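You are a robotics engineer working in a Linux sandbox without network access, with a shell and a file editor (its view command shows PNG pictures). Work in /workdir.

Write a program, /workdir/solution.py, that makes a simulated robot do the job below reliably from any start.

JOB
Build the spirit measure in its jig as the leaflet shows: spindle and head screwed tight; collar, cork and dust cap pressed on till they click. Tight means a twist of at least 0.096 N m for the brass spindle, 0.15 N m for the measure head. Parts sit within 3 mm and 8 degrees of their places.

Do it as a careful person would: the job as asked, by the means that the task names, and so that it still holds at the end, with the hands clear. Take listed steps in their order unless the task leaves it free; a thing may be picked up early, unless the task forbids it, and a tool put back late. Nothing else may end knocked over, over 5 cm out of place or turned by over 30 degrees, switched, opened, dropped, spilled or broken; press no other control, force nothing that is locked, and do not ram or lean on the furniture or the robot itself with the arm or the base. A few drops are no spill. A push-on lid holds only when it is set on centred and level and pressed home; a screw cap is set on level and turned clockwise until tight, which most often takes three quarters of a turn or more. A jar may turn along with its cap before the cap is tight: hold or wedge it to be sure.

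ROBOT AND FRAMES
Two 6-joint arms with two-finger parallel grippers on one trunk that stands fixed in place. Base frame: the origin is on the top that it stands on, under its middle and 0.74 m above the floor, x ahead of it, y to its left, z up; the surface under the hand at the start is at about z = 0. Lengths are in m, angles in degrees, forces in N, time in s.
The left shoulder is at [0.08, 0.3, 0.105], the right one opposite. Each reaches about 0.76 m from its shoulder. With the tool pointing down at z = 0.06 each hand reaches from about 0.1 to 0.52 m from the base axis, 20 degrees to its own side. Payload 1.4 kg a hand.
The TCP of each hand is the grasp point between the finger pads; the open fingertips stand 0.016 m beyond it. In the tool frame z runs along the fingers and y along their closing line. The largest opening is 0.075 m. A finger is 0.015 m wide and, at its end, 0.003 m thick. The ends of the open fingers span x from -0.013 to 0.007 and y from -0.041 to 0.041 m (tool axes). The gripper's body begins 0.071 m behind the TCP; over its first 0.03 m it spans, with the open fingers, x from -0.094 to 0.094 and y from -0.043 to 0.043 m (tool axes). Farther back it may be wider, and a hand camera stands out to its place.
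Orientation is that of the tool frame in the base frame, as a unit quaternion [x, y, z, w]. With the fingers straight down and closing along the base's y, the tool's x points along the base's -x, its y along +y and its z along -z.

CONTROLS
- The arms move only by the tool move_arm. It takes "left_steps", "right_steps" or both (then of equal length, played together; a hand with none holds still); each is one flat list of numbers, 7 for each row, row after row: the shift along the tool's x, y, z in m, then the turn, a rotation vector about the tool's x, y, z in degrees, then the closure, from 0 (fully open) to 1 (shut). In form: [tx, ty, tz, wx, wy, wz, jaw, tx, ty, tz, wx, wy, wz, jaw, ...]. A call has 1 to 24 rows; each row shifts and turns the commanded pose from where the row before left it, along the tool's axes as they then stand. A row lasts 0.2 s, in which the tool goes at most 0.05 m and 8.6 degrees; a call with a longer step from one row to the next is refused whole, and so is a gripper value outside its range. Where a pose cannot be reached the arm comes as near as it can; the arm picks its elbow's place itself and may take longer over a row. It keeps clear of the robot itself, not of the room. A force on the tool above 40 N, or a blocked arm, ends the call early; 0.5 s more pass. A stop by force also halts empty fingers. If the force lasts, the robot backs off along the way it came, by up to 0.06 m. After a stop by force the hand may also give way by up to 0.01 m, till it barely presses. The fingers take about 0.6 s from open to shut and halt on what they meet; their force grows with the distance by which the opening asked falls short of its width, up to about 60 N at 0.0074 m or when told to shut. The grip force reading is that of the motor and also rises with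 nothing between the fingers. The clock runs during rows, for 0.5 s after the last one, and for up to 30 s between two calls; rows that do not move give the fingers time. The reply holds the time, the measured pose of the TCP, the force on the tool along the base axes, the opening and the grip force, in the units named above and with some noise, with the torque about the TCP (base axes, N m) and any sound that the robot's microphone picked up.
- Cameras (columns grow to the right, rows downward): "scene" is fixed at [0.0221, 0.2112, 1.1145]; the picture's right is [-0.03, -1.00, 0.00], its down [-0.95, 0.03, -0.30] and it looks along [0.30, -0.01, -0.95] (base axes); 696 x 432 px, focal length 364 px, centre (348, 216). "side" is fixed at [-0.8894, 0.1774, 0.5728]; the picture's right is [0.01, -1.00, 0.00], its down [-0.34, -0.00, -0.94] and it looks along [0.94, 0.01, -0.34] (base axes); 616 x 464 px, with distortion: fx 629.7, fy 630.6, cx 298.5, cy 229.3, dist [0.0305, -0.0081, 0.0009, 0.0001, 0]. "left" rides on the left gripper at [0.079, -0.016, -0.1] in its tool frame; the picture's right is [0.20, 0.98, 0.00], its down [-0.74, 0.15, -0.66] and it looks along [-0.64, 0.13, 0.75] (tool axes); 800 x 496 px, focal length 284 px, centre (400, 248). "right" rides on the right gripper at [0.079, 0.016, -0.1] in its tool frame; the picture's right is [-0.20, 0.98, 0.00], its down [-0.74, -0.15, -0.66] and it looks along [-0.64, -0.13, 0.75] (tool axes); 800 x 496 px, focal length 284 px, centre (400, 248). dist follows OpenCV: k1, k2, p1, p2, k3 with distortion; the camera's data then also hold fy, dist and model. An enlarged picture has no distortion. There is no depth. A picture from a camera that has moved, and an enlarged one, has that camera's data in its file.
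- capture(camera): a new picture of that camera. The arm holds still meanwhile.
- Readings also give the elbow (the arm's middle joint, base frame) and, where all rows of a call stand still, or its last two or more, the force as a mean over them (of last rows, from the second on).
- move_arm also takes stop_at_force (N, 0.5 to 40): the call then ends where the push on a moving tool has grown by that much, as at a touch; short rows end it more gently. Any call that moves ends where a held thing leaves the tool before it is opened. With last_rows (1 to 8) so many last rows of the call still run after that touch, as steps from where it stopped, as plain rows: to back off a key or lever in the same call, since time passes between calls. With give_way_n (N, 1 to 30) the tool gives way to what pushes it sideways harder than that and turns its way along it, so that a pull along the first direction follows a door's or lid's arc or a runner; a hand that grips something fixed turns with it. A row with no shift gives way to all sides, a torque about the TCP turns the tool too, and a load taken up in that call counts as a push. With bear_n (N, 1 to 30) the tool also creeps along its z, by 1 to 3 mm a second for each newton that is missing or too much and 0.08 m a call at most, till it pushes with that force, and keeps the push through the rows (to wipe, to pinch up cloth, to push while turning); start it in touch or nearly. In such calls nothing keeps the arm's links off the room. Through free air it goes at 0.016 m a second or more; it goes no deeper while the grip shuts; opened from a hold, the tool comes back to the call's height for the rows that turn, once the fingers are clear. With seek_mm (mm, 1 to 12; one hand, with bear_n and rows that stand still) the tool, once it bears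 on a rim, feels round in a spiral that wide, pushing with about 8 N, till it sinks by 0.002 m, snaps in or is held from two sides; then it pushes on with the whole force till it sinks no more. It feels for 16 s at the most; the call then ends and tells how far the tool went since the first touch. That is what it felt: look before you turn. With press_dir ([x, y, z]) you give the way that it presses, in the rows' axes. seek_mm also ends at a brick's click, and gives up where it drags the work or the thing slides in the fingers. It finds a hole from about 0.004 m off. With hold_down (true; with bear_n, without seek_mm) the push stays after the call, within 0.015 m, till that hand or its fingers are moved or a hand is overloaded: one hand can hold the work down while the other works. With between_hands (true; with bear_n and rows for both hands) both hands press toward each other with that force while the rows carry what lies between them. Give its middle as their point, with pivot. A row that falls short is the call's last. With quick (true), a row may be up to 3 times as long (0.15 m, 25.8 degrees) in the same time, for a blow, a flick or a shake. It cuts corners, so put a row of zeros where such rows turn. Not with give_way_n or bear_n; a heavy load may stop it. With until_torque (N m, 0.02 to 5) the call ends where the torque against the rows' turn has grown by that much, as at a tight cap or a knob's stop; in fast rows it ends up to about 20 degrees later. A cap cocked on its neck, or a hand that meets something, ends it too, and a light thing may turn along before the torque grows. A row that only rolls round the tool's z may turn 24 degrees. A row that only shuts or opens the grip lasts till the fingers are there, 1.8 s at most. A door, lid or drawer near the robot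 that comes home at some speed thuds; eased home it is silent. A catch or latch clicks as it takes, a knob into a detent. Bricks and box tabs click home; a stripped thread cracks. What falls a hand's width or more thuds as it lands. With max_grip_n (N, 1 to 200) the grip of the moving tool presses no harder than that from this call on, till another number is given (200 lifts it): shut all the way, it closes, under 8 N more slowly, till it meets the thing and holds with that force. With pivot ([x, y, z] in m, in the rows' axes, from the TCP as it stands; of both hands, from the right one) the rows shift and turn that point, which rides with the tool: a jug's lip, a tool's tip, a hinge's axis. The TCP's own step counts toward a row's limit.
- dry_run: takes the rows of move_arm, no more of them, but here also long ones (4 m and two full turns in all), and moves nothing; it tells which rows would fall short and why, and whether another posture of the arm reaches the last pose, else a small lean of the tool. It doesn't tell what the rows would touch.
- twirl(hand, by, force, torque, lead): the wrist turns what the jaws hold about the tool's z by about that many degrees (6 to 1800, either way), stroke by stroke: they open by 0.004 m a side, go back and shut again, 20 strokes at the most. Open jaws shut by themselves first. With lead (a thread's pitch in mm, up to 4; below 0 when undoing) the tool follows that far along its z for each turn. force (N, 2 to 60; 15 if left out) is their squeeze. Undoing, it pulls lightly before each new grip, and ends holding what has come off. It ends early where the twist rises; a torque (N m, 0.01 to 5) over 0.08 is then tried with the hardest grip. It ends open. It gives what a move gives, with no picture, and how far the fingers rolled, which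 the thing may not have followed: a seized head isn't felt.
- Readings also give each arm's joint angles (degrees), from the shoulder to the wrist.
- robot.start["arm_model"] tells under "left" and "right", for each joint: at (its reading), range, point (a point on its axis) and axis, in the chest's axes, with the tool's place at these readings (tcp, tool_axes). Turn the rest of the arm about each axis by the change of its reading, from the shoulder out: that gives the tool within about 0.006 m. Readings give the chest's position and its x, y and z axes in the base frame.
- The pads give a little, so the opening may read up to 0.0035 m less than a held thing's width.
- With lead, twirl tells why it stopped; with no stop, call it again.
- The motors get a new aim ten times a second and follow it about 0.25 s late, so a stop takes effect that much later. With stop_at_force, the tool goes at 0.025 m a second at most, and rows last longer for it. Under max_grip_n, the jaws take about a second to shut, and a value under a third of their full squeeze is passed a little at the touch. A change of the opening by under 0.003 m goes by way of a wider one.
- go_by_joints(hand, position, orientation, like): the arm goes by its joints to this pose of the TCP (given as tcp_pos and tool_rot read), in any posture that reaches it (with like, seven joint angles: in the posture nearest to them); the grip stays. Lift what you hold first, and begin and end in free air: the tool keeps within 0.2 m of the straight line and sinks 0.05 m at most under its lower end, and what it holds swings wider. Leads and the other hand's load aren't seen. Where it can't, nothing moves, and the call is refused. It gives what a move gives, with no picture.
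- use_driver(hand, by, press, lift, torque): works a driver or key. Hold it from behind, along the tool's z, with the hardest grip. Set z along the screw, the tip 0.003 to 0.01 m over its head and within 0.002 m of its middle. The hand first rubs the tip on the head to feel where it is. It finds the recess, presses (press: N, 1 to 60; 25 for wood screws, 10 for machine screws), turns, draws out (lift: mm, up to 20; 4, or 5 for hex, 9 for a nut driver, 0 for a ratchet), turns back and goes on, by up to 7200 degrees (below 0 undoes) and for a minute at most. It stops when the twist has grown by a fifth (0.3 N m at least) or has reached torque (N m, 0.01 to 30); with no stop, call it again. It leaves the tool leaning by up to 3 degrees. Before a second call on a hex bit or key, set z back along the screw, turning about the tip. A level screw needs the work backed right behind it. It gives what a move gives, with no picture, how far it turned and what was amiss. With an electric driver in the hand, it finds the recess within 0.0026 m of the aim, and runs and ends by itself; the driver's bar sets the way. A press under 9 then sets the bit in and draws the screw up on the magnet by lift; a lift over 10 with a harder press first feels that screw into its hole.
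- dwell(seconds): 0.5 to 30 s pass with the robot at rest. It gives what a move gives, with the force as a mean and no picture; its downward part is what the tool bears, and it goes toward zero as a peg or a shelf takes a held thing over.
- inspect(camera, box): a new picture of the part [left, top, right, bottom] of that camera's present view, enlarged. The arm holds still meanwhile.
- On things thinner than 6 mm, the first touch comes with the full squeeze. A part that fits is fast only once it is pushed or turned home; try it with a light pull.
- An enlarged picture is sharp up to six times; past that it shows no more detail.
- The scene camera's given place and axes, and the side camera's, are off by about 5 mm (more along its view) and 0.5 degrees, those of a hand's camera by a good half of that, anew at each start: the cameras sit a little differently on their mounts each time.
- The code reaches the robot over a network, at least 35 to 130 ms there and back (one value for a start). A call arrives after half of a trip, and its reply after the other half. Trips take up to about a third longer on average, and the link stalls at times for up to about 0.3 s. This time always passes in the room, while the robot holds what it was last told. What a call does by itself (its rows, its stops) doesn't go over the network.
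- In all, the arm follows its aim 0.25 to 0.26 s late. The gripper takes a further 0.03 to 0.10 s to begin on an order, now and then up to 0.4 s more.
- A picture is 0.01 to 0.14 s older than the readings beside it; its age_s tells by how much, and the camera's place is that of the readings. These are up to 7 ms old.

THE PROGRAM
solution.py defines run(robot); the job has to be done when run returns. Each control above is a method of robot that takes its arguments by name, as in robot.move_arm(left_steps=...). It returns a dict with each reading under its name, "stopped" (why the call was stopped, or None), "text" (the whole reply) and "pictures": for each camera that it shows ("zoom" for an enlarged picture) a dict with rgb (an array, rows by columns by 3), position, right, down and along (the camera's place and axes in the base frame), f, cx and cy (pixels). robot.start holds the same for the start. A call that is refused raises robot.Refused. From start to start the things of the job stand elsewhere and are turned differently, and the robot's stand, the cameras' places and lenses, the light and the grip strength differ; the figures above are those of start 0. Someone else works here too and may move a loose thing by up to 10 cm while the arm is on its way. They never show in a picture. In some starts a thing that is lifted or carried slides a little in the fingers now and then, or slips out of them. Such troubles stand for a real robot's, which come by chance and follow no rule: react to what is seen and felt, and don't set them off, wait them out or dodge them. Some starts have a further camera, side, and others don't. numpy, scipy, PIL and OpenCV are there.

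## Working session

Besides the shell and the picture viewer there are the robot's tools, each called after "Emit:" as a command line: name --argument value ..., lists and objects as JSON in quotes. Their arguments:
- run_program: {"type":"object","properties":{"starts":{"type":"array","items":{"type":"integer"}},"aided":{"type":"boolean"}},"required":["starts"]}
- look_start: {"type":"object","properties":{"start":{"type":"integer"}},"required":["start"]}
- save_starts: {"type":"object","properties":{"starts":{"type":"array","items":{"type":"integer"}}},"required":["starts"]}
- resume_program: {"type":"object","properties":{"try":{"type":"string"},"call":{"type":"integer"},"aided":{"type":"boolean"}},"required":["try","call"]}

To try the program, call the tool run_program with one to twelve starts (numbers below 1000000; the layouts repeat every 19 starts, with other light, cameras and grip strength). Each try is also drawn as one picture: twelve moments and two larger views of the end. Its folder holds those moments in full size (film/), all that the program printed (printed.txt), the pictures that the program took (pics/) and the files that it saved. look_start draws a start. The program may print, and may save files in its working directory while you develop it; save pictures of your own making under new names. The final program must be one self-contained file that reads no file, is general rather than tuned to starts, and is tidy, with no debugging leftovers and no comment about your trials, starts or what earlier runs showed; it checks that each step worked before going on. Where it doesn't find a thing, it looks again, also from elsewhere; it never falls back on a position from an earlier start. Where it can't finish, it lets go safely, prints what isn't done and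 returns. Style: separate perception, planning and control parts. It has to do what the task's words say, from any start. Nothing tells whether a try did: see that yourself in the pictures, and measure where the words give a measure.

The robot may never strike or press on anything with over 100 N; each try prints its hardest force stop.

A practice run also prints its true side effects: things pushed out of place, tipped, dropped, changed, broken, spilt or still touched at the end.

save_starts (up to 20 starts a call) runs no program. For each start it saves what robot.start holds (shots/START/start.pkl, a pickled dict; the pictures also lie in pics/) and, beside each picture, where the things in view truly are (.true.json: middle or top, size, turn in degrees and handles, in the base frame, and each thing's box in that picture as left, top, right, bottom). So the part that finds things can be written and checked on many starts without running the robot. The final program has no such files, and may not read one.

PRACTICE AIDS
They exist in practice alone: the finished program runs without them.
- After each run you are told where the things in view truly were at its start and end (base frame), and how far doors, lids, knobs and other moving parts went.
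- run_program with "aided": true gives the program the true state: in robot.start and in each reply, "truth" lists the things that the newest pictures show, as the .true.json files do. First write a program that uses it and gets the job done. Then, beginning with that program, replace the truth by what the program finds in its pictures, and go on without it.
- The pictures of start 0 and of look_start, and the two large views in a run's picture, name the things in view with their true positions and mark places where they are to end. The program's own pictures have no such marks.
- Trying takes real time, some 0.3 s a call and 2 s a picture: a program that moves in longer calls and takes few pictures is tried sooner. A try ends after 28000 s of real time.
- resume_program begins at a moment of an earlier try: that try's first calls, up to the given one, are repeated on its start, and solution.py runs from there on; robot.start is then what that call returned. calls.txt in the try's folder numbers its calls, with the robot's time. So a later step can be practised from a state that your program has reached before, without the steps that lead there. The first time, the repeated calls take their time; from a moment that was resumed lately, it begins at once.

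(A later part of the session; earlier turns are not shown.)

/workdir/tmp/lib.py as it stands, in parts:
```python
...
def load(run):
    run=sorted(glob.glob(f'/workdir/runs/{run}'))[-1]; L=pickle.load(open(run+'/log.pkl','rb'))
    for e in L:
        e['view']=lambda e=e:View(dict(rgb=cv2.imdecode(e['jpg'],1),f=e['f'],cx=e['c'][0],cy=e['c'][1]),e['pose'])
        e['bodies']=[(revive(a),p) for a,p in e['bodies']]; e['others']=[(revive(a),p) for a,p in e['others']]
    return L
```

```bash
cd /workdir && cat > tmp/nv.sh <<'EOF'
#!/bin/sh
# usage: nv.sh run 'from pattern'
sed -n "/$2/,\$p" runs/$1/notes.txt | grep -v 'check \|guide\|stack \|line \|checkpoint' | awk '/ lag /{l=$0; sub(/.*lag/,"",l); sub(/\].*/,"]",l); next} /stroke|over [0-9]+ tw/{sub(/ w .*/,""); printf "%s lag%s\n",$0,l; next} /shut h/{next} /(dip|lean|seen|lower|press [0-9]+|eased) h/{sub(/\] \[.*/,"]"); print; next} {print}' | cut -c1-170
EOF
chmod +x tmp/nv.sh; tmp/nv.sh 013_start13 '===== red seal' | head -60; echo; tmp/nv.sh 013_start4 '===== brass' | grep -v 'true\|seat b' | head -40; head -5 runs/013_start13/calls.txt | cut -c1-200
```

```text
  704 ===== red seal
  704 grasp right 10.00 44.15
  708 SHORT [-0.34 -3.15  5.13 -2.35  0.09 -0.46]
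[127]   708 locate red seal 0.78 [ 5.72 -1.26  2.89] z 15.39
[128]   708 locate red seal 0.84 [-0.09 -0.05  0.08] z 15.47
  708 reach [  4.69  -8.76 -42.  ]
  711 SHORT [-0.32 -1.99  3.27 -0.99  0.04  0.31]
[129]   711 locate red seal 0.81 [-1.79  0.52  0.26] z 15.73
  711 reach [-7.   -1.43  1.97]
  712 SHORT [-0.28 -2.1   3.38 -0.95  0.03 -0.35]
[130]   712 locate red seal 0.80 [-0.62  0.92 -0.06] z 15.67
  712 reach [-6.65 -2.04  2.08]
  714 SHORT [-0.25 -1.86  3.   -0.59  0.01 -0.03]
[131]   714 locate red seal 0.81 [-0.55  0.57  0.19] z 15.87
  714 reach [-7.02 -1.87  2.03]
  716 SHORT [-0.16 -1.85  2.93 -0.57  0.08  0.06]
[132]   716 locate red seal 0.82 [ 0.03 -0.07 -0.01] z 15.86
  716 reach [-6.94 -1.87  2.06]
  718 SHORT [-0.12 -1.83  2.94 -0.56  0.1   0.03]
[133]   718 locate red seal 0.82 [ 0.25 -0.2   0.03] z 15.89
  720 shut red seal 37.90 15.70
  723 SHORT [-0.05 -1.86  2.65  0.07  0.    0.03]
[134]   723 held red seal 0.96 [10.66 -0.35 14.96] [ 2.41 -0.35  0.32] [-10.11  -0.36]
  737 dip h 72.09 off [0.8  0.25] lean 2.95 w 37.90 [-6.3, -3.3, 4.2]
  737 seen h 72.32 off [0.15 0.91] lean 2.48 w 37.90 [-6.3, -3.3, 4.2]
[140]   740 seat red seal 0.74 [ 0.44 -0.06 58.98] [ 0.29 -0.74]
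  740    true red seal [0.06, 0.065] yaw -100.00 tilt 0 [0.315, -0.149]
  740 ===== sight tube
  740 grasp right 10.00 74.73
[141]   745 locate sight tube 0.69 [2.44 1.56 3.83] z 3.83
[142]   745 locate sight tube 0.71 [-0.1  -0.25  0.4 ] z 4.22
  745 reach [  0.52  -1.95 -43.5 ]
[143]   748 locate sight tube 0.78 [-0.82 -0.24  0.13] z 4.36
  748 reach [-1.49  1.17  2.87]
  750 reach [0.67 0.49 0.74]
  752 shut sight tube 38.90 16.20
[144]   754 held sight tube 0.77 [ 2.65  0.17 29.96] [-0.36  0.17 -0.14] [-8.47 -0.24]
  779 dip h 65.12 off [-0.34  0.35] lean 2.63 w 38.90 [-5.0, -3.7, -1.3]
  781 lower h 64.91 off [-0.24  0.89] lean 1.15 w 38.90 [0.8, 0.2, 2.0]
[150]   785 seat sight tube 0.71 [ 0.05  0.38 64.77] [-0.09 -0.62]
  785    true sight tube [0.065, 0.099] yaw -51.00 tilt 0 [0.315, -0.15]
  785 ===== green seal
  785 grasp right 20.00 50.11
  790 SHORT [-0.27 -4.36  5.79 -3.74  0.19 -0.38]
[151]   790 locate green seal 0.76 [ 8.78 -2.67  4.34] z 16.84
[152]   790 locate green seal 0.77 [-0.5  -0.12  1.12] z 17.96
  790 reach [ 12.4  -12.66 -31.35]
  792 SHORT [-0.23 -1.84  3.38 -1.59 -0.07  0.25]
[153]   792 locate green seal 0.76 [-1.78  0.36 -0.58] z 17.38
  792 reach [-4.61 -0.58 -0.31]
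  794 reach [ -5.57  -0.82 -14.97]
  795 SHORT [-0.2  -2.23  3.86 -1.77 -0.06 -0.36]
[154]   795 locate green seal 0.77 [-0.84  0.67  0.26] z 17.64
  795 reach [-4.12 -1.28  1.68]
  797 reach [-3.1   0.08 -8.7 ]
  798 SHORT [-0.09 -2.12  3.24 -1.91  0.32  0.33]
[155]   798 locate green seal 0.77 [-0.38  0.08 -0.17] z 17.47
  801 shut green seal 38.50 15.70
  801 FAILURE green seal the right hand cannot reach that far

  256 ===== brass spindle
  266 grasp right 12.00 33.36
[60]   271 locate brass spindle 0.84 [-0.75 -0.3  -0.78] z -0.28
[61]   271 locate brass spindle 0.84 [-0.22 -0.1  -0.08] z -0.36
  271 reach [  4.1   -1.37 -52.8 ]
[62]   274 locate brass spindle 0.67 [-0.33  0.68  0.49] z 0.13
  274 reach [ 4.5  -1.58  1.32]
  276 reach [-0.98 -1.63 -2.49]
  277 reach [-0.13 -1.12 -0.39]
  279 shut brass spindle 11.10 26.80
[63]   281 held brass spindle 0.28 [ 7.28  0.02 38.82] [0.35 0.02 0.05] [-13.1   -0.02]
[64]   287 held brass spindle 0.45 [ 9.55  0.2  42.66] [2.62 0.2  3.88] [-12.42  -0.21]
  309 dip h 77.90 off [-0.1   0.66] lean 0.31 w 11.20 [-2.5, -4.6, 5.3]
  310 lean h 78.35 off [0.13 0.35] lean 0.31 w 11.20 [2.1, 1.2, 7.0]
  310 seen h 79.26 off [-0.16  0.68] lean 0.39 w 11.20 [2.1, 1.2, 7.0]
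  310 farther 13.25
[72]   323 held brass spindle 0.81 [11.71  0.62 49.62] [2.43 0.48 6.43] [-11.06  -0.38]
  328 dip h 67.23 off [1.59 1.43] lean 1.43 w 11.20 [1.0, -0.2, 4.7]
  329 lean h 67.25 off [1.68 0.94] lean 1.37 w 11.20 [5.9, 4.6, 10.1]
[74]   329 held brass spindle 0.74 [10.4  -0.13 49.93] [-1.31 -0.75  0.31] [-10.06   0.44]
  329 seen h 67.95 off [-0.36  0.74] lean 0.55 w 11.20 [5.9, 4.6, 10.1]
  329 farther -1.30
[77]   337 held brass spindle 0.77 [13.61 -0.39 49.43] [ 2.96 -0.32  0.04] [-14.62   0.8 ]
[80]   345 held brass spindle 0.78 [15.4  -0.73 49.04] [ 1.78 -0.33 -0.39] [-18.02   1.14]
  348 dip h 64.14 off [-0.82 -0.19] lean 0.72 w 11.20 [0.0, -0.4, 2.2]
  355 stroke 0 twist 0.177 h 61.73 off [ 4.41 -3.08] lean 1.19 lag [-0.47  0.36 -0.96 -0.18 -0.92 -0.07]
  373 stroke 1 twist 0.086 h 60.31 off [-2.91  2.45] lean 0.79 lag [-0.24  0.17 -0.47 -0.3  -0.51  0.02]
  392 stroke 2 twist 0.153 h 63.71 off [-1.57  3.84] lean 0.51 lag [-0.21  0.32 -0.66 -0.07 -0.05  0.28]
  410 stroke 3 twist -0.013 h 63.36 off [-2.09  3.58] lean 0.85 lag [-0.27 -0.07 -0.14 -0.64 -0.15 -0.03]
  428 stroke 4 twist 0.054 h 62.84 off [-2.32  2.85] lean 0.68 lag [-0.2   0.08 -0.35 -0.38 -0.19  0.02]
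  446 stroke 5 twist 0.057 h 62.66 off [-2.49  3.24] lean 0.74 lag [-0.16  0.11 -0.31 -0.46 -0.15  0.19]
  464 stroke 6 twist -0.041 h 62.12 off [-3.08  3.14] lean 0.93 lag [-0.12 -0.08 -0.08 -0.81 -0.2  -0.19]
  482 stroke 7 twist 0.019 h 61.53 off [-2.3   3.01] lean 0.77 lag [-0.23  0.   -0.23 -0.5  -0.22  0.03]
  500 stroke 8 twist -0.058 h 61.52 off [-2.25  3.27] lean 0.90 lag [-0.06 -0.18  0.06 -0.81  0.02 -0.05]
  519 stroke 9 twist -0.018 h 60.74 off [-1.88  2.68] lean 0.68 lag [-0.17 -0.06 -0.08 -0.55 -0.1  -0.05]
  537 stroke 10 twist -0.099 h 60.64 off [-1.82  3.  ] lean 0.83 lag [-0.24 -0.21  0.22 -0.88 -0.16 -0.16]
  556 stroke 11 twist -0.050 h 59.33 off [-1.76  2.47] lean 0.83 lag [-0.1  -0.27  0.13 -0.62 -0.03  0.23]
  571   call 342 move_arm stopped in row 17 (right hand): the held thing left the tool; the commanded pose []
  572 FAILURE brass spindle the right hand lost its part
  572   at [ 0.32 -0.05  0.11] opening 0.00
1 0.1 s capture
2 4.5 s move_arm
3 8.9 s move_arm
4 8.9 s capture
5 9.0 s inspect
```

View /workdir/runs/013_start13/film.png

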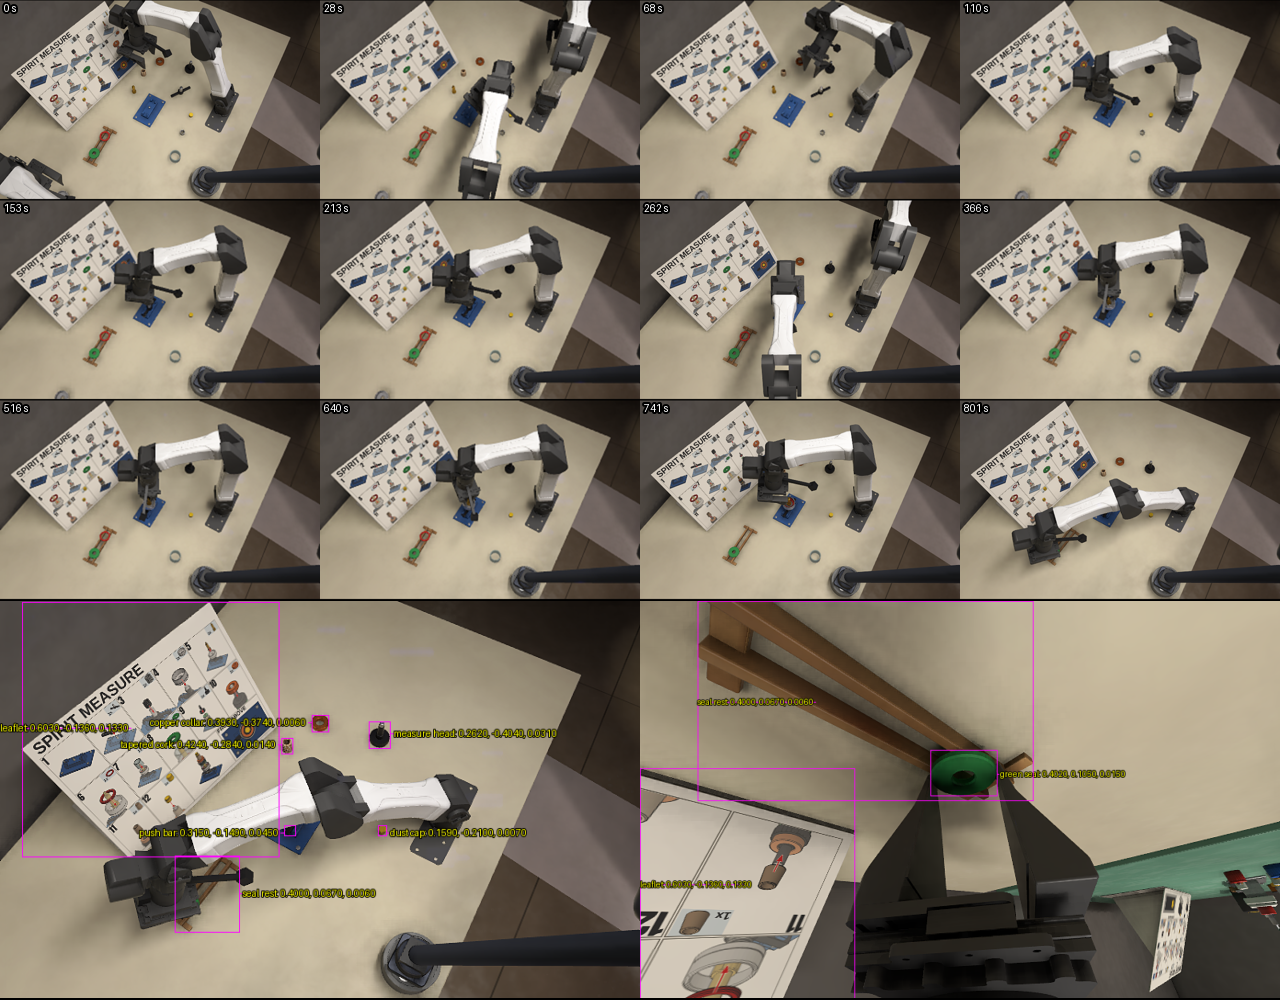

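```bash
cd /workdir && cat tmp/lib.py | head -40; python - <<'EOF'
import pickle,numpy as np
np.set_printoptions(precision=2,suppress=True,linewidth=200)
ck=pickle.load(open('runs/013_start13/ck.pkl','rb'))
for n,b in ck.items():
    s=pickle.loads(b)
    f=s['arms']['right'][1]; print(n,'sag',np.degrees(f['sag']),'width',np.degrees(f['width']))
v=s['cal']['values']['right']; print(np.degrees(v[:18]),v[18:21]*1000,np.degrees(v[21:]))
D=pickle.load(open('runs/013_start13/data.pkl','rb'))
M=[d for d in D if d[0]=='move' and d[1]=='right']
for d in M[-48::2]: print(d[2],np.degrees(d[3]))
EOF
```

```text
import glob,pickle,json,sys,time
for _f in sorted(glob.glob('/workdir/sol/[a-y]_*.py')): exec(compile(open(_f).read(),_f,'exec'))
np.set_printoptions(precision=2,suppress=True,linewidth=200)
def sheet(ims,cols,path='/workdir/tmp/a.png'):
    H=max(i.shape[0] for i in ims); W=max(i.shape[1] for i in ims); g=np.zeros((-(-len(ims)//cols)*H,cols*W,3),np.uint8)
    for k,i in enumerate(ims): g[k//cols*H:k//cols*H+i.shape[0],k%cols*W:k%cols*W+i.shape[1]]=i
    cv2.imwrite(path,g[...,::-1])
def draw(view,bodies,others=(),text='',flip=False,k=1):
    im=view.rgb.clip(0,255).astype(np.uint8).copy()
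    if k!=1: im=cv2.resize(im,None,fx=k,fy=k,interpolation=cv2.INTER_CUBIC if k>1 else cv2.INTER_AREA)
    for j,(s,p) in enumerate(bodies):
        o=Outline(view,s,p,[b for b in list(bodies)+list(others) if b[0] is not s])
        for q in view.pixels(apply(p,o.points))*k-.5: cv2.circle(im,tuple(int(v*16) for v in q),12,[(0,255,255),(255,0,255),(255,255,0)][j%3],-1,cv2.LINE_AA,4)
    if flip: im=im[::-1,::-1].copy()
    cv2.putText(im,text,(3,14),0,.5,(255,255,0)); return im
def revive(d):
    if isinstance(d,str): return SHAPES[d]
    if d[0]=='Group': return Group([(revive(a),p) for a,p in d[1]])
    return globals()[d[0]](*d[1:])
def load(run):
    run=sorted(glob.glob(f'/workdir/runs/{run}'))[-1]; L=pickle.load(open(run+'/log.pkl','rb'))
    for e in L:
        e['view']=lambda e=e:View(dict(rgb=cv2.imdecode(e['jpg'],1),f=e['f'],cx=e['c'][0],cy=e['c'][1]),e['pose'])
        e['bodies']=[(revive(a),p) for a,p in e['bodies']]; e['others']=[(revive(a),p) for a,p in e['others']]
    return L
62 sag [ 0.1  -0.01  0.02  0.03  0.09  0.12] width [0.66 0.52 0.53 1.24 1.4  1.15]
83 sag [ 0.09 -0.02 -0.02 -0.04  0.08  0.1 ] width [0.68 0.56 0.47 1.29 1.41 1.18]
88 sag [ 0.09 -0.01 -0.03 -0.05  0.08  0.1 ] width [0.68 0.53 0.49 1.27 1.41 1.18]
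170 sag [ 0.09  0.04 -0.12 -0.12  0.08  0.1 ] width [0.68 0.53 0.39 1.31 1.41 1.18]
176 sag [ 0.09  0.06 -0.13 -0.13  0.08  0.1 ] width [0.68 0.5  0.41 1.3  1.41 1.18]
196 sag [ 0.12  0.04 -0.11 -0.12  0.08  0.1 ] width [0.64 0.53 0.43 1.3  1.41 1.18]
201 sag [ 0.12  0.04 -0.11 -0.12  0.08  0.1 ] width [0.64 0.53 0.43 1.3  1.41 1.18]
242 sag [ 0.1   0.08 -0.24 -0.04  0.08  0.1 ] width [0.62 0.59 0.47 1.23 1.41 1.19]
408 sag [ 0.1   0.08 -0.16  0.14  0.13  0.36] width [0.62 0.59 0.35 1.51 1.27 1.07]
434 sag [ 0.1  -0.   -0.04  0.22  0.13  0.36] width [0.62 0.71 0.53 1.39 1.27 1.07]
438 sag [ 0.1  -0.    0.03  0.22  0.13  0.36] width [0.62 0.71 0.43 1.39 1.27 1.07]
465 sag [ 0.1  -0.17  0.1   0.29  0.13  0.36] width [0.62 0.53 0.57 1.33 1.27 1.07]
470 sag [ 0.1  -0.17  0.18  0.27  0.13  0.36] width [0.62 0.53 0.45 1.29 1.27 1.07]
[ 0.39  0.11  0.09 -1.23  1.08 -2.78  0.   -0.03  0.05  0.35 -0.06 -0.   -0.07  0.    0.   -0.08  0.05 -0.02] [-0.15 -0.64 -0.03] [ 0.35 -0.5   0.04]
[ 0.  1.  1. -1.  0.  0.] [-0.08  0.11 -0.06 -0.41  0.17 -0.22]
[ 0. -1. -1.  1.  0.  0.] [-0.17  0.26 -0.1  -0.2   0.05  0.08]
[ 0.  0.  1. -1.  0. -0.] [ 0.06 -0.01 -0.02  0.08  0.05  0.37]
[-1. -1.  1.  1.  0. -0.] [ 0.33 -0.3   0.19  0.04 -1.07  0.57]
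[-0.  1.  1. -1.  0. -0.] [-0.12  0.13 -0.2   0.07 -0.15  0.15]
[ 0.  0.  1.  0. -0. -1.] [-0.13 -0.07 -0.42  0.2   0.18 -0.08]
[ 0.  0. -0.  1. -0. -1.] [-0.1   0.11  0.05  0.27  0.3  -0.15]
[ 0.  0. -0.  1. -0. -1.] [ 0.31 -0.04  0.07 -0.17  0.26  0.26]
[ 0.  0. -0.  1. -0. -1.] [ 0.31  0.13 -0.01 -0.09  0.27  0.37]
[ 0.  0. -0.  1. -0. -1.] [ 0.4  -0.18 -0.17  0.3   0.44  0.13]
[ 0.  0. -0.  1. -0. -1.] [ 0.11 -0.31 -0.04  0.64  0.28 -0.24]
[ 0.  0. -0.  1. -0. -1.] [ 0.33 -0.51  0.17 -0.08  0.36  0.2 ]
[ 0.  0. -0.  1. -0. -1.] [-0.01 -0.61  0.37 -0.07  0.42  0.04]
[ 0.  0. -0.  1. -0. -1.] [-0.03 -0.73  0.36  0.15  0.43 -0.06]
[ 0.  0. -0.  1. -0. -1.] [-0.19 -0.97  0.75  0.2   0.34 -0.1 ]
[ 0.  0. -0.  1. -0. -1.] [-0.24 -1.56  1.22 -0.21  0.39 -0.15]
[ 0.  0. -0.  1. -1. -1.] [-0.21 -1.27  0.89 -0.03  0.38  0.05]
[ 0.  0. -0.  1. -0. -1.] [-0.25 -1.46  1.06  0.16  0.14  0.07]
[ 0.  0. -0.  0. -1. -1.] [-0.14 -1.61  1.3   0.4   0.23 -0.18]
[ 0. -1.  1. -1.  0.  0.] [-0.42 -1.11  0.54  0.64  0.11 -0.32]
[-0. -0.  0.  0. -0. -0.] [-0.3  -0.56  0.61  0.11  0.14  0.28]
[ 0.  0.  1. -1.  0.  0.] [ 0.4  -0.72  0.15  0.19  0.42  0.27]
[ 0. -1. -1.  1.  0.  0.] [ 0.33 -0.32 -0.15  0.22  0.09  0.41]
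[-0. -0.  1. -1. -0. -0.] [-0.17 -1.09  0.67  0.33  0.09 -0.06]
```

```bash
cd /workdir && tmp/nv.sh 013_start4 '===== brass' | tail -n +58 | head -30; echo; tmp/nv.sh 013_start7 '===== measure head' | grep -v 'true\|seat m' | head -40; echo;  tmp/nv.sh 013_start11 '===== measure head' | grep -v 'seat m' | head -50
```

```text
  549    true brass spindle [0.061, 0.114] yaw 126.00 tilt 0 [0.314, -0.05]
  556 stroke 11 twist -0.050 h 59.33 off [-1.76  2.47] lean 0.83 lag [-0.1  -0.27  0.13 -0.62 -0.03  0.23]
[105]   563 seat brass spindle 0.84 [ 0.05 -0.01 60.38] [ 0.18 -0.04]
  567    true brass spindle [0.06, 0.114] yaw -40.00 tilt 1 [0.314, -0.051]
  571   call 342 move_arm stopped in row 17 (right hand): the held thing left the tool; the commanded pose []
  572 FAILURE brass spindle the right hand lost its part
  572   at [ 0.32 -0.05  0.11] opening 0.00
[106]   576 wide
[107]   583 scene
  583    true brass spindle [0.06, 0.113] yaw -40.00 tilt 0 [0.315, -0.05]
  583 ===== brass spindle
  583 grasp right 12.00 44.43
[108]   594 locate brass spindle 0.74 [ 2.36 -0.72 -0.53] z 59.97
[109]   594 locate brass spindle 0.75 [-0.05  0.07  0.  ] z 59.97
  594 reach [ -5.1   -5.09 -52.86]
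[110]   597 locate brass spindle 0.76 [-1.3   1.39  0.04] z 60.01
  597 reach [-0.33  2.96  0.94]
  598 reach [-0.28 -0.44  1.11]
  601 shut brass spindle 11.20 16.80
  603   call 367 move_arm stopped in row 8 (right hand): the held thing left the tool; the commanded pose  []
  604 FAILURE brass spindle the right hand lost its part
  604   at [ 0.32 -0.05  0.15] opening 0.00
[111]   608 wide
[112]   615 scene
  615    true brass spindle [0.003, 0.033] yaw -149.00 tilt 104 [0.422, -0.016]

  630 ===== measure head
  630 grasp right 12.00 1.82
[126]   634 locate measure head 0.48 [-3.64  7.99 -1.43] z -1.43
[127]   634 locate measure head 0.59 [-0.19 -0.03  0.15] z -1.28
  634 reach [ -2.84  10.09 -83.31]
[128]   638 locate measure head 0.52 [-0.76 -2.12  0.11] z -1.17
  638 reach [-1.81 -3.05  0.13]
  639 reach [ 1.71  0.21 -0.04]
  642 shut measure head 42.20 16.60
[129]   644 held measure head 0.67 [ 0.46 -0.13 19.24] [-0.18 -0.13 -0.6 ] [-10.22  -0.48]
[130]   652 held measure head 0.62 [ 2.71 -0.01 23.82] [2.25 0.13 4.58] [-8.86  0.05]
  660 dip h 108.46 off [0.27 1.02] lean 1.50 w 42.00 [-6.8, -2.1, -2.7]
  667 stroke 0 twist -0.021 h 108.07 off [ 0.49 -1.98] lean 0.13 lag [ 0.14  0.3  -0.38 -0.04 -0.01 -0.02]
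  686 stroke 1 twist -0.025 h 106.70 off [0.99 1.45] lean 0.10 lag [-0.08  0.31 -0.43  0.02 -0.06 -0.14]
  705 stroke 2 twist -0.026 h 106.00 off [-0.03  1.51] lean 0.31 lag [ 0.    0.05 -0.09 -0.25 -0.17 -0.27]
  724 stroke 3 twist -0.022 h 105.77 off [0.51 2.29] lean 0.41 lag [-0.04  0.17 -0.2  -0.31 -0.24 -0.1 ]
  743 stroke 4 twist -0.030 h 105.22 off [0.76 1.58] lean 0.38 lag [ 0.    0.   -0.01 -0.42  0.03 -0.34]
  762 stroke 5 twist 0.052 h 104.49 off [0.5  1.92] lean 0.65 lag [-0.21 -0.06  0.05 -0.31 -0.48  0.74]
  782 stroke 6 twist 0.056 h 99.19 off [0.29 2.31] lean 1.09 lag [-0.09 -0.56 -0.38  0.03 -0.38  0.78]
  801 stroke 7 twist 0.043 h 99.46 off [0.36 2.73] lean 1.15 lag [-0.1  -0.5  -0.35 -0.1  -0.43  0.63]
  816   call 438 move_arm stopped in row 15 (right hand): the held thing left the tool; the commanded pose []
  817 FAILURE measure head the right hand lost its part
  817   at [ 0.4  -0.16  0.13] opening 0.01
[149]   821 wide
[150]   827 scene
  827 ===== measure head
  827 grasp right 18.00 65.67
[151]   837 locate measure head 0.30 [-2.07  8.72  0.44] z 105.44
[152]   837 locate measure head 0.28 [-0.12 -0.37  0.4 ] z 105.84
  837 reach [  7.08   4.95 -81.6 ]
[153]   840 locate measure head 0.19 [-0.56  0.81  0.13] z 105.56
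  840 reach [ 0.71 -1.25 -0.92]
  843 shut measure head 43.30 16.70
[154]   846 held measure head 0.26 [ 4.08  0.72 21.68] [0.92 0.72 0.99] [-16.67   0.91]
[155]   849 held measure head 0.33 [ 3.38  0.44 22.64] [0.22 0.44 1.96] [-15.14   1.59]
  855 dip h 113.07 off [-0.11 -0.17] lean 0.71 w 43.30 [-5.5, -2.3, -1.1]
  856 lean h 112.97 off [-0.16 -0.53] lean 0.75 w 43.30 [1.0, -0.3, 3.2]
  856 seen h 113.34 off [-0.07 -1.35] lean 0.63 w 43.30 [1.0, -0.3, 3.2]
  856 farther 0.50
  868 dip h 112.93 off [-0.8  0. ] lean 0.21 w 43.30 [-4.7, -2.1, 0.1]

  660 ===== measure head
  660 grasp left 12.00 6.99
[127]   665 locate measure head 0.63 [ 2.21  7.08 -0.77] z -0.77
[128]   665 locate measure head 0.57 [-0.14 -0.06  0.07] z -0.70
  665 reach [  3.98   6.98 -82.52]
[129]   668 locate measure head 0.53 [-0.31 -0.38  0.95] z 0.24
  668 reach [0.15 0.4  0.02]
  671 shut measure head 42.50 16.80
[130]   673 held measure head 0.67 [ 2.16  0.13 19.08] [-0.04  0.13 -0.37] [-10.75  -0.44]
  683 dip h 107.59 off [-0.54 -0.16] lean 1.50 w 42.20 [-2.6, 1.5, 1.0]
  688 stroke 0 twist -0.004 h 106.83 off [-0.1   2.63] lean 0.69 lag [ 0.05 -0.02 -0.03  0.21 -0.68 -0.04]
  699    true measure head [0.107, 0.169] yaw -138.00 tilt 0 [0.4, 0.166]
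  704 stroke 1 twist 0.014 h 106.61 off [-1.94  1.79] lean 0.64 lag [-0.01 -0.01 -0.08 -0.39 -0.33  0.31]
  715    true measure head [0.107, 0.169] yaw 72.00 tilt 0 [0.399, 0.166]
  720 stroke 2 twist 0.010 h 106.48 off [-2.14  0.3 ] lean 0.69 lag [-0.   -0.2   0.27 -0.42 -0.53  0.37]
  730    true measure head [0.106, 0.169] yaw -78.00 tilt 0 [0.4, 0.165]
  736 stroke 3 twist -0.004 h 105.62 off [-1.93  0.76] lean 0.56 lag [ 0.09 -0.19  0.13 -0.41 -0.26  0.12]
  746    true measure head [0.106, 0.168] yaw 132.00 tilt 0 [0.4, 0.165]
  752 stroke 4 twist 0.010 h 104.93 off [-2.09  0.16] lean 0.51 lag [ 0.11 -0.16  0.04 -0.2  -0.34  0.27]
  761    true measure head [0.105, 0.168] yaw -19.00 tilt 0 [0.399, 0.166]
  766 stroke 5 twist 0.020 h 104.85 off [-2.09  0.17] lean 0.49 lag [ 0.11 -0.16  0.16 -0.28 -0.31  0.47]
  777    true measure head [0.105, 0.168] yaw -169.00 tilt 1 [0.398, 0.167]
  782 stroke 6 twist 0.038 h 104.34 off [-2.57 -0.57] lean 0.29 lag [ 0.29 -0.06 -0.04  0.03 -0.19  0.59]
  793    true measure head [0.105, 0.167] yaw 41.00 tilt 0 [0.399, 0.166]
  798 stroke 7 twist 0.059 h 100.85 off [-2.78  0.01] lean 0.89 lag [ 0.04 -0.32 -0.38  0.27 -0.64  0.8 ]
  810    true measure head [0.105, 0.167] yaw 3.00 tilt 0 [0.399, 0.166]
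  815 stroke 8 twist 0.080 h 101.53 off [-2.07  0.6 ] lean 0.72 lag [ 0.09 -0.33 -0.17  0.07 -0.25  1.18]
  826    true measure head [0.104, 0.167] yaw 3.00 tilt 1 [0.398, 0.167]
  829   call 434 move_arm stopped in row 14 (left hand): the held thing left the tool; the commanded pose  []
  830 FAILURE measure head the left hand lost its part
  830   at [0.41 0.17 0.12] opening 0.01
[151]   834 wide
[152]   840 scene
  840    true measure head [0.101, 0.172] yaw 4.00 tilt 9 [0.384, 0.176]
  840 ===== measure head
  840 grasp left 18.00 -5.94
[153]   849 locate measure head 0.25 [ 8.48  8.51 -0.19] z 105.81
  849 FAILURE measure head the measure head is not where it was seen
  849   at [0.38 0.18 0.21] opening 0.06
[154]   853 wide
[155]   858 scene
  858    true measure head [0.101, 0.172] yaw 4.00 tilt 9 [0.384, 0.176]
  858 ===== measure head
  858 grasp left 18.00 -5.94
[156]   868 locate measure head 0.24 [ 8.64  8.44 -0.3 ] z 105.70
  868 FAILURE measure head the measure head is not where it was seen
```

```bash
cd /workdir && for s in 13 9 10 4 1 7 2 11; do echo "--- $s"; grep -E 'FAILURE|relay|SHORT|heard|  call' runs/013_start$s/notes.txt | cut -c1-130 | awk '!/SHORT/ || n++<3'; python - $s <<'EOF'
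import sys,re
name=None;n=0;out=[]
for l in open(f'runs/013_start{sys.argv[1]}/notes.txt'):
    if '=====' in l:
        if name: out.append(f'{name[:14]}:{dips}d/{lines}l/{t-t0}s')
        name=l.split('===== ')[1].strip(); dips=lines=0; t0=int(l.split()[0])
    m=re.match(r'(\[\d+\])?\s*(\d+) ',l); t=int(m[2])
    if ' dip h' in l: dips+=1
    if name and ' line ' in l: lines+=1
    m=re.search(r'held (.*?) ([\d.]+) \[(.*?)\] \[(.*?)\]',l)
    if m and (max(abs(float(v)) for v in m[4].split())>1.5 or float(m[2])<.45): print('   ',l.strip()[:120])
print(' '.join(out))
EOF
done
```

```text
--- 13
  708 SHORT [-0.34 -3.15  5.13 -2.35  0.09 -0.46]
  711 SHORT [-0.32 -1.99  3.27 -0.99  0.04  0.31]
  712 SHORT [-0.28 -2.1   3.38 -0.95  0.03 -0.35]
  801 FAILURE green seal the right hand cannot reach that far
    [134]   723 held red seal 0.96 [10.66 -0.35 14.96] [ 2.41 -0.35  0.32] [-10.11  -0.36]
push bar:2d/4l/31s return spring:9d/33l/102s chrome housing:1d/3l/40s brass spindle:3d/15l/442s red seal:1d/3l/36s sight tube:1d/9l/45s
--- 9
  565   call 290 move_arm None ['right hand out of reach, approached as far as the arm can: row 4 (row 4: joint 6 at its end (1 is
  566 SHORT [ -1.81  -2.1    3.18 -18.11  11.21 120.79]
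  696 FAILURE measure head the measure head is not where it was seen
  888   call 457 move_arm stopped in row 2 (right hand): the held thing left the tool; the commanded pose  []
  889 FAILURE measure head the right hand lost its part
  994   call 538 move_arm stopped in row 16 (right hand): the held thing left the tool; the commanded pose []
  995 FAILURE measure head the right hand lost its part
    [102]   588 held red seal 0.98 [ 2.71 -0.16 16.73] [ 1.79 -0.16 -0.45] [-9.5   0.18]
    [119]   663 held green seal 0.96 [ 1.07 -0.06 18.19] [-2.78 -0.06 -0.35] [-20.63   0.2 ]
push bar:2d/5l/40s return spring:1d/3l/34s chrome housing:1d/5l/34s brass spindle:1d/4l/360s red seal:1d/1l/34s sight tube:1d/3l/35s green seal:1d/2l/40s measure head:0d/0l/28s measure head:1d/4l/194s
--- 10
  197 SHORT [ 0.03  0.11  2.89 -0.84 -0.09  0.34]
  201 SHORT [-0.06 -1.96  4.32 -2.38  0.03  0.15]
  583   call 304 move_arm None ['right hand out of reach, approached as far as the arm can: row 5 (row 5: joint 6 at its end (1 is
  584 SHORT [ -2.18  -2.95   3.56 -18.9    8.95 114.87]
  674 FAILURE green seal the fingers missed the green seal
  914   call 494 move_arm stopped in row 19 (right hand): the held thing left the tool; the commanded pose []
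  915 FAILURE measure head the right hand lost its part
 1009   call 566 move_arm stopped in row 2 (right hand): the held thing left the tool; the commanded pose  []
 1010 FAILURE measure head the right hand lost its part
    [50]   210 held chrome housing 0.19 [ 8.41 -0.23 23.61] [ 2.02 -0.23  0.95] [-18.82  -0.11]
    [51]   216 held chrome housing 0.73 [ 9.83 -0.01 25.35] [ 3.44 -0.01  2.69] [-19.73  -0.3 ]
push bar:1d/2l/29s return spring:2d/5l/48s chrome housing:1d/2l/60s brass spindle:1d/1l/359s red seal:1d/2l/32s sight tube:1d/4l/34s green seal:0d/0l/36s green seal:2d/8l/60s measure head:1d/4l/175s
--- 4
  205   call 128 move_arm stopped in row 8 (left hand): the held thing left the tool; the commanded pose i []
  206 FAILURE chrome housing the left hand lost its part
  571   call 342 move_arm stopped in row 17 (right hand): the held thing left the tool; the commanded pose []
  572 FAILURE brass spindle the right hand lost its part
  603   call 367 move_arm stopped in row 8 (right hand): the held thing left the tool; the commanded pose  []
  604 FAILURE brass spindle the right hand lost its part
    [63]   281 held brass spindle 0.28 [ 7.28  0.02 38.82] [0.35 0.02 0.05] [-13.1   -0.02]
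    [64]   287 held brass spindle 0.45 [ 9.55  0.2  42.66] [2.62 0.2  3.88] [-12.42  -0.21]
    [72]   323 held brass spindle 0.81 [11.71  0.62 49.62] [2.43 0.48 6.43] [-11.06  -0.38]
    [77]   337 held brass spindle 0.77 [13.61 -0.39 49.43] [ 2.96 -0.32  0.04] [-14.62   0.8 ]
    [80]   345 held brass spindle 0.78 [15.4  -0.73 49.04] [ 1.78 -0.33 -0.39] [-18.02   1.14]
push bar:1d/4l/43s return spring:1d/6l/45s chrome housing:0d/0l/30s chrome housing:1d/10l/43s brass spindle:3d/30l/327s
--- 1
  176 relay right 40.00 [ 0.25 -0.05  0.  ]
  176 FAILURE chrome housing the right hand has no free way
  187 relay right 40.00 [ 0.25 -0.05  0.  ]
  212 FAILURE chrome housing the right hand has no free way
push bar:1d/3l/30s return spring:4d/12l/53s chrome housing:0d/0l/11s
--- 7
  526   call 282 move_arm None ['right hand out of reach, approached as far as the arm can: row 4 (row 4: joint 6 at its end (1 is
  527 SHORT [ -0.95  -1.6    3.32 -16.81  10.65 110.35]
  576 SHORT [-0.05 -0.7   3.24 -1.   -0.03 -0.03]
  816   call 438 move_arm stopped in row 15 (right hand): the held thing left the tool; the commanded pose []
  817 FAILURE measure head the right hand lost its part
  939 FAILURE measure head the right hand lost its part
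    [38]   135 held return spring 0.44 [ 2.65 -0.05 20.  ] [-0.01 -0.05 -0.07] [-10.04  -0.02]
    [110]   576 held sight tube 0.24 [ 3.51 -0.38 31.61] [ 1.55 -0.38  0.47] [-10.08  -0.19]
    [111]   582 held sight tube 0.76 [ 5.55  0.31 33.01] [3.59 0.31 1.86] [-9.17 -0.8 ]
    [130]   652 held measure head 0.62 [ 2.71 -0.01 23.82] [2.25 0.13 4.58] [-8.86  0.05]
    [154]   846 held measure head 0.26 [ 4.08  0.72 21.68] [0.92 0.72 0.99] [-16.67   0.91]
    [155]   849 held measure head 0.33 [ 3.38  0.44 22.64] [0.22 0.44 1.96] [-15.14   1.59]
push bar:2d/5l/34s return spring:1d/3l/33s chrome housing:1d/1l/28s brass spindle:1d/2l/346s red seal:1d/3l/30s sight tube:1d/2l/37s green seal:1d/4l/33s measure head:1d/4l/197s
--- 2
  237 FAILURE chrome housing the chrome housing is not where it was seen
  678 SHORT [ 0.28  0.97 -2.39  0.66  0.    0.07]
  683 SHORT [ 0.49  1.92 -3.69  1.72 -0.14  0.16]
  686 SHORT [ 0.35  0.71 -2.91  1.63  0.12  0.15]
  946 FAILURE green seal the green seal does not go in
    [159]   785 held green seal 0.44 [ 3.89 -0.51 19.28] [ 2.62 -0.15  1.08] [-13.51  -0.43]
    [166]   807 held green seal 0.49 [ 3.98 -0.44 18.15] [ 0.74  0.22 -2.14] [-12.64  -0.27]
    [175]   831 held green seal 0.95 [ 4.33 -0.12 14.89] [ 0.34  0.32 -3.26] [-7.4  -1.31]
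push bar:2d/13l/44s return spring:6d/35l/93s chrome housing:0d/0l/16s chrome housing:6d/18l/86s brass spindle:2d/13l/282s red seal:2d/20l/64s sight tube:1d/10l/61s
--- 11
  174 SHORT [-0.29  0.41 -2.27  1.26  0.32  0.1 ]
  562   call 300 move_arm None ['left hand out of reach, approached as far as the arm can: row 4 (row 4: joint 6 at its end (1 is 
  563 SHORT [ -0.58  -0.42   1.68 -17.03  13.22 118.34]
  829   call 434 move_arm stopped in row 14 (left hand): the held thing left the tool; the commanded pose  []
  830 FAILURE measure head the left hand lost its part
  849 FAILURE measure head the measure head is not where it was seen
  868 FAILURE measure head the measure head is not where it was seen
push bar:3d/9l/46s return spring:1d/1l/28s chrome housing:1d/4l/36s brass spindle:1d/3l/362s red seal:1d/2l/30s sight tube:1d/2l/34s green seal:1d/2l/30s measure head:1d/1l/180s measure head:0d/0l/18s
```

```bash
cd /workdir && sed -n '340,346p' runs/013_start4/calls.txt; sed -n '/===== return/,/===== chrome/p' runs/013_start13/notes.txt | grep -v 'check \|stack ' | cut -c1-120 | head -70
```

```text
340 565.2 s move_arm
341 567.2 s move_arm
342 571.2 s move_arm
343 572.0 s go_by_joints
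344 573.6 s move_arm
345 576.0 s move_arm
346 576.1 s capture
  120 ===== return spring
  120 checkpoint return spring call 88
  120 grasp right 10.00 46.23
[36]   125 locate return spring 0.71 [ 2.4  -0.68  0.  ] z 0.10
[37]   125 locate return spring 0.66 [0.07 0.23 0.03] z 0.13
  125 reach [  3.42  -3.24 -50.18]
[38]   128 locate return spring 0.65 [-0.42  0.5  -0.11] z 0.02
  128 reach [ 0.69  0.52 -0.55]
  130 shut return spring 18.10 15.50
[39]   133 held return spring 0.80 [ 0.45  0.01 20.63] [-1.17  0.01 -0.85] [-10.2    0.01]
  136 guide 0.52 253 [-0.33 -0.09 19.98] [-0.01  0.02]
  139 guide 0.56 242 [-0.33 -0.1  19.98] [-0.02  0.01]
  139 line [-0.13  0.13 -0.  ] 0.33 over 4.90
  141 dip h 57.46 off [0.3  0.01] lean 1.34 w 18.00 [-3.0, -0.6, 1.7] [ 0.1   1.14 -0.27 -0.08  0.09  0.19]
  142 lean h 57.40 off [0.44 0.01] lean 1.36 w 18.00 [-0.9, 0.0, 3.0] [ 0.11  0.96  0.74 -0.44  0.28  0.04]
  142 guide 0.54 235 [-0.32 -0.05 19.98] [-0.02  0.02]
  142 seen h 58.00 off [0.01 0.44] lean 1.16 w 18.00 [-0.9, 0.0, 3.0] [ 0.08  1.01  0.74 -0.38  0.26 -0.03]
  142 farther -2.73
  144 guide 0.56 242 [-0.32 -0.09 19.98] [-0.03  0.01]
  144 line [ 0.8   0.45 -0.1 ] 0.33 over 5.60
  146 line [-0.67 -0.18 -0.01] 0.57 over 5.40
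  147 line [ 0.11  0.16 -0.  ] 0.45 over 5.14
  148 dip h 57.57 off [ 0.17 -0.56] lean 1.36 w 18.00 [0.1, -0.4, 1.9] [-0.    1.14 -0.24 -0.19  0.06  0.11]
  150 lean h 56.76 off [ 0.55 -0.83] lean 1.44 w 18.00 [1.8, 1.4, 3.4] [ 0.17  0.94  0.57 -0.33  0.31  0.01]
  150 guide 0.51 234 [-0.29 -0.15 19.99] [-0.02  0.02]
  150 seen h 57.26 off [ 0.59 -1.01] lean 1.40 w 18.00 [1.8, 1.4, 3.4] [ 0.16  0.96  0.53 -0.3   0.28 -0.01]
  150 farther -3.73
  152 guide 0.57 240 [-0.31 -0.13 19.99] [-0.03  0.01]
  152 line [ 3.04  1.41 -0.44] 0.38 over 5.94
  153 line [ 0.4  -0.1  -0.51] 0.88 over 6.00
  154 line [ 0.28  0.1  -0.38] 0.86 over 5.87
  156 dip h 61.35 off [-0.33  0.67] lean 0.20 w 18.00 [-4.2, -3.1, 2.6] [ 0.09  1.92 -0.23 -0.17  0.05  0.1 ]
  158 lean h 61.42 off [-0.2   0.75] lean 0.20 w 18.00 [1.0, 1.7, 5.4] [ 0.11  0.98  0.76 -0.35  0.28  0.03]
  158 guide 0.57 239 [-0.3  -0.14 19.98] [-0.02  0.01]
  158 seen h 61.96 off [-0.88  0.75] lean 0.04 w 18.00 [1.0, 1.7, 5.4] [ 0.03  1.02  0.75 -0.33  0.28 -0.06]
  158 farther 2.72
  160 guide 0.56 250 [-0.31 -0.15 19.99] [-0.03  0.01]
  160 line [-2.76 -1.87 -0.33] 1.14 over 5.82
  161 line [ 0.71  1.01 -0.02] 0.54 over 5.53
  162 line [-0.16 -0.45 -0.  ] 0.59 over 5.49
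  164 dip h 56.33 off [ 0.34 -1.21] lean 1.47 w 18.00 [-0.9, -1.0, 1.6] [-0.04  0.9  -0.27 -0.16 -0.02  0.1 ]
  165 lean h 56.19 off [ 0.34 -1.29] lean 1.49 w 18.00 [0.7, -0.3, 2.9] [ 0.08  0.95  0.72 -0.51  0.29  0.03]
  165 guide 0.51 235 [-0.3  -0.09 19.99] [-0.01  0.03]
  165 seen h 56.64 off [ 0.27 -0.93] lean 1.43 w 18.00 [0.7, -0.3, 2.9] [-0.02  0.96  0.72 -0.49  0.26 -0.1 ]
  165 farther -4.57
  167 guide 0.53 239 [-0.32 -0.12 19.99] [-0.03  0.01]
  167 line [1.69 1.39 0.  ] 0.46 over 5.27
  169 line [-0.73 -0.11 -0.01] 0.80 over 5.01
  170 line [-0.51 -0.4  -0.01] 0.86 over 5.03
  171 line [-0.12 -0.37 -0.01] 0.85 over 5.24
  172 dip h 61.04 off [-1.3  -0.15] lean 0.35 w 18.00 [-3.7, -2.1, 1.9] [-0.03  1.84 -0.22 -0.16 -0.01  0.11]
  174 lean h 61.29 off [-1.36 -0.26] lean 0.33 w 18.00 [1.1, -0.4, 4.2] [ 0.09  1.06  0.72 -0.35  0.35  0.01]
  174 guide 0.56 237 [-0.3  -0.14 19.98] [-0.04 -0.  ]
  174 seen h 61.87 off [-1.78 -0.36] lean 0.31 w 18.00 [1.1, -0.4, 4.2] [ 0.09  1.08  0.7  -0.34  0.36 -0.03]
  174 farther 2.59
  176 guide 0.57 249 [-0.31 -0.13 19.99] [-0.01  0.01]
  176 line [-0.47 -3.1  -0.29] 1.17 over 5.77
  178 line [0.31 0.53 0.  ] 0.71 over 5.31
  179 line [0.38 0.5  0.  ] 0.73 over 5.42
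  180 line [-0.62 -0.09 -0.06] 0.91 over 5.55
  181 guide 0.57 246 [-0.3  -0.13 19.99] [-0.02  0.01]
  181 line [-0.57 -0.91 -0.3 ] 0.92 over 5.80
  183 line [-0.06  0.77 -0.39] 0.90 over 5.89
  184 line [ 0.03  0.44 -0.41] 0.83 over 5.91
  186 dip h 59.15 off [1.   0.12] lean 0.95 w 18.00 [-2.4, -1.2, 0.6] [ 0.02  1.51 -0.29 -0.08  0.08  0.08]
  187 lean h 58.82 off [ 0.98 -0.08] lean 0.94 w 18.00 [1.5, 0.4, 2.0] [ 0.09  0.97  0.67 -0.32  0.28  0.05]
  187 guide 0.54 236 [-0.34 -0.1  19.99] [-0.01  0.01]
  187 seen h 59.25 off [ 0.56 -0.2 ] lean 0.97 w 18.00 [1.5, 0.4, 2.0] [ 0.06  0.94  0.72 -0.3   0.24  0.02]
  187 farther -1.03
  189 guide 0.56 243 [-0.35 -0.13 19.99] [-0.01  0.02]
```

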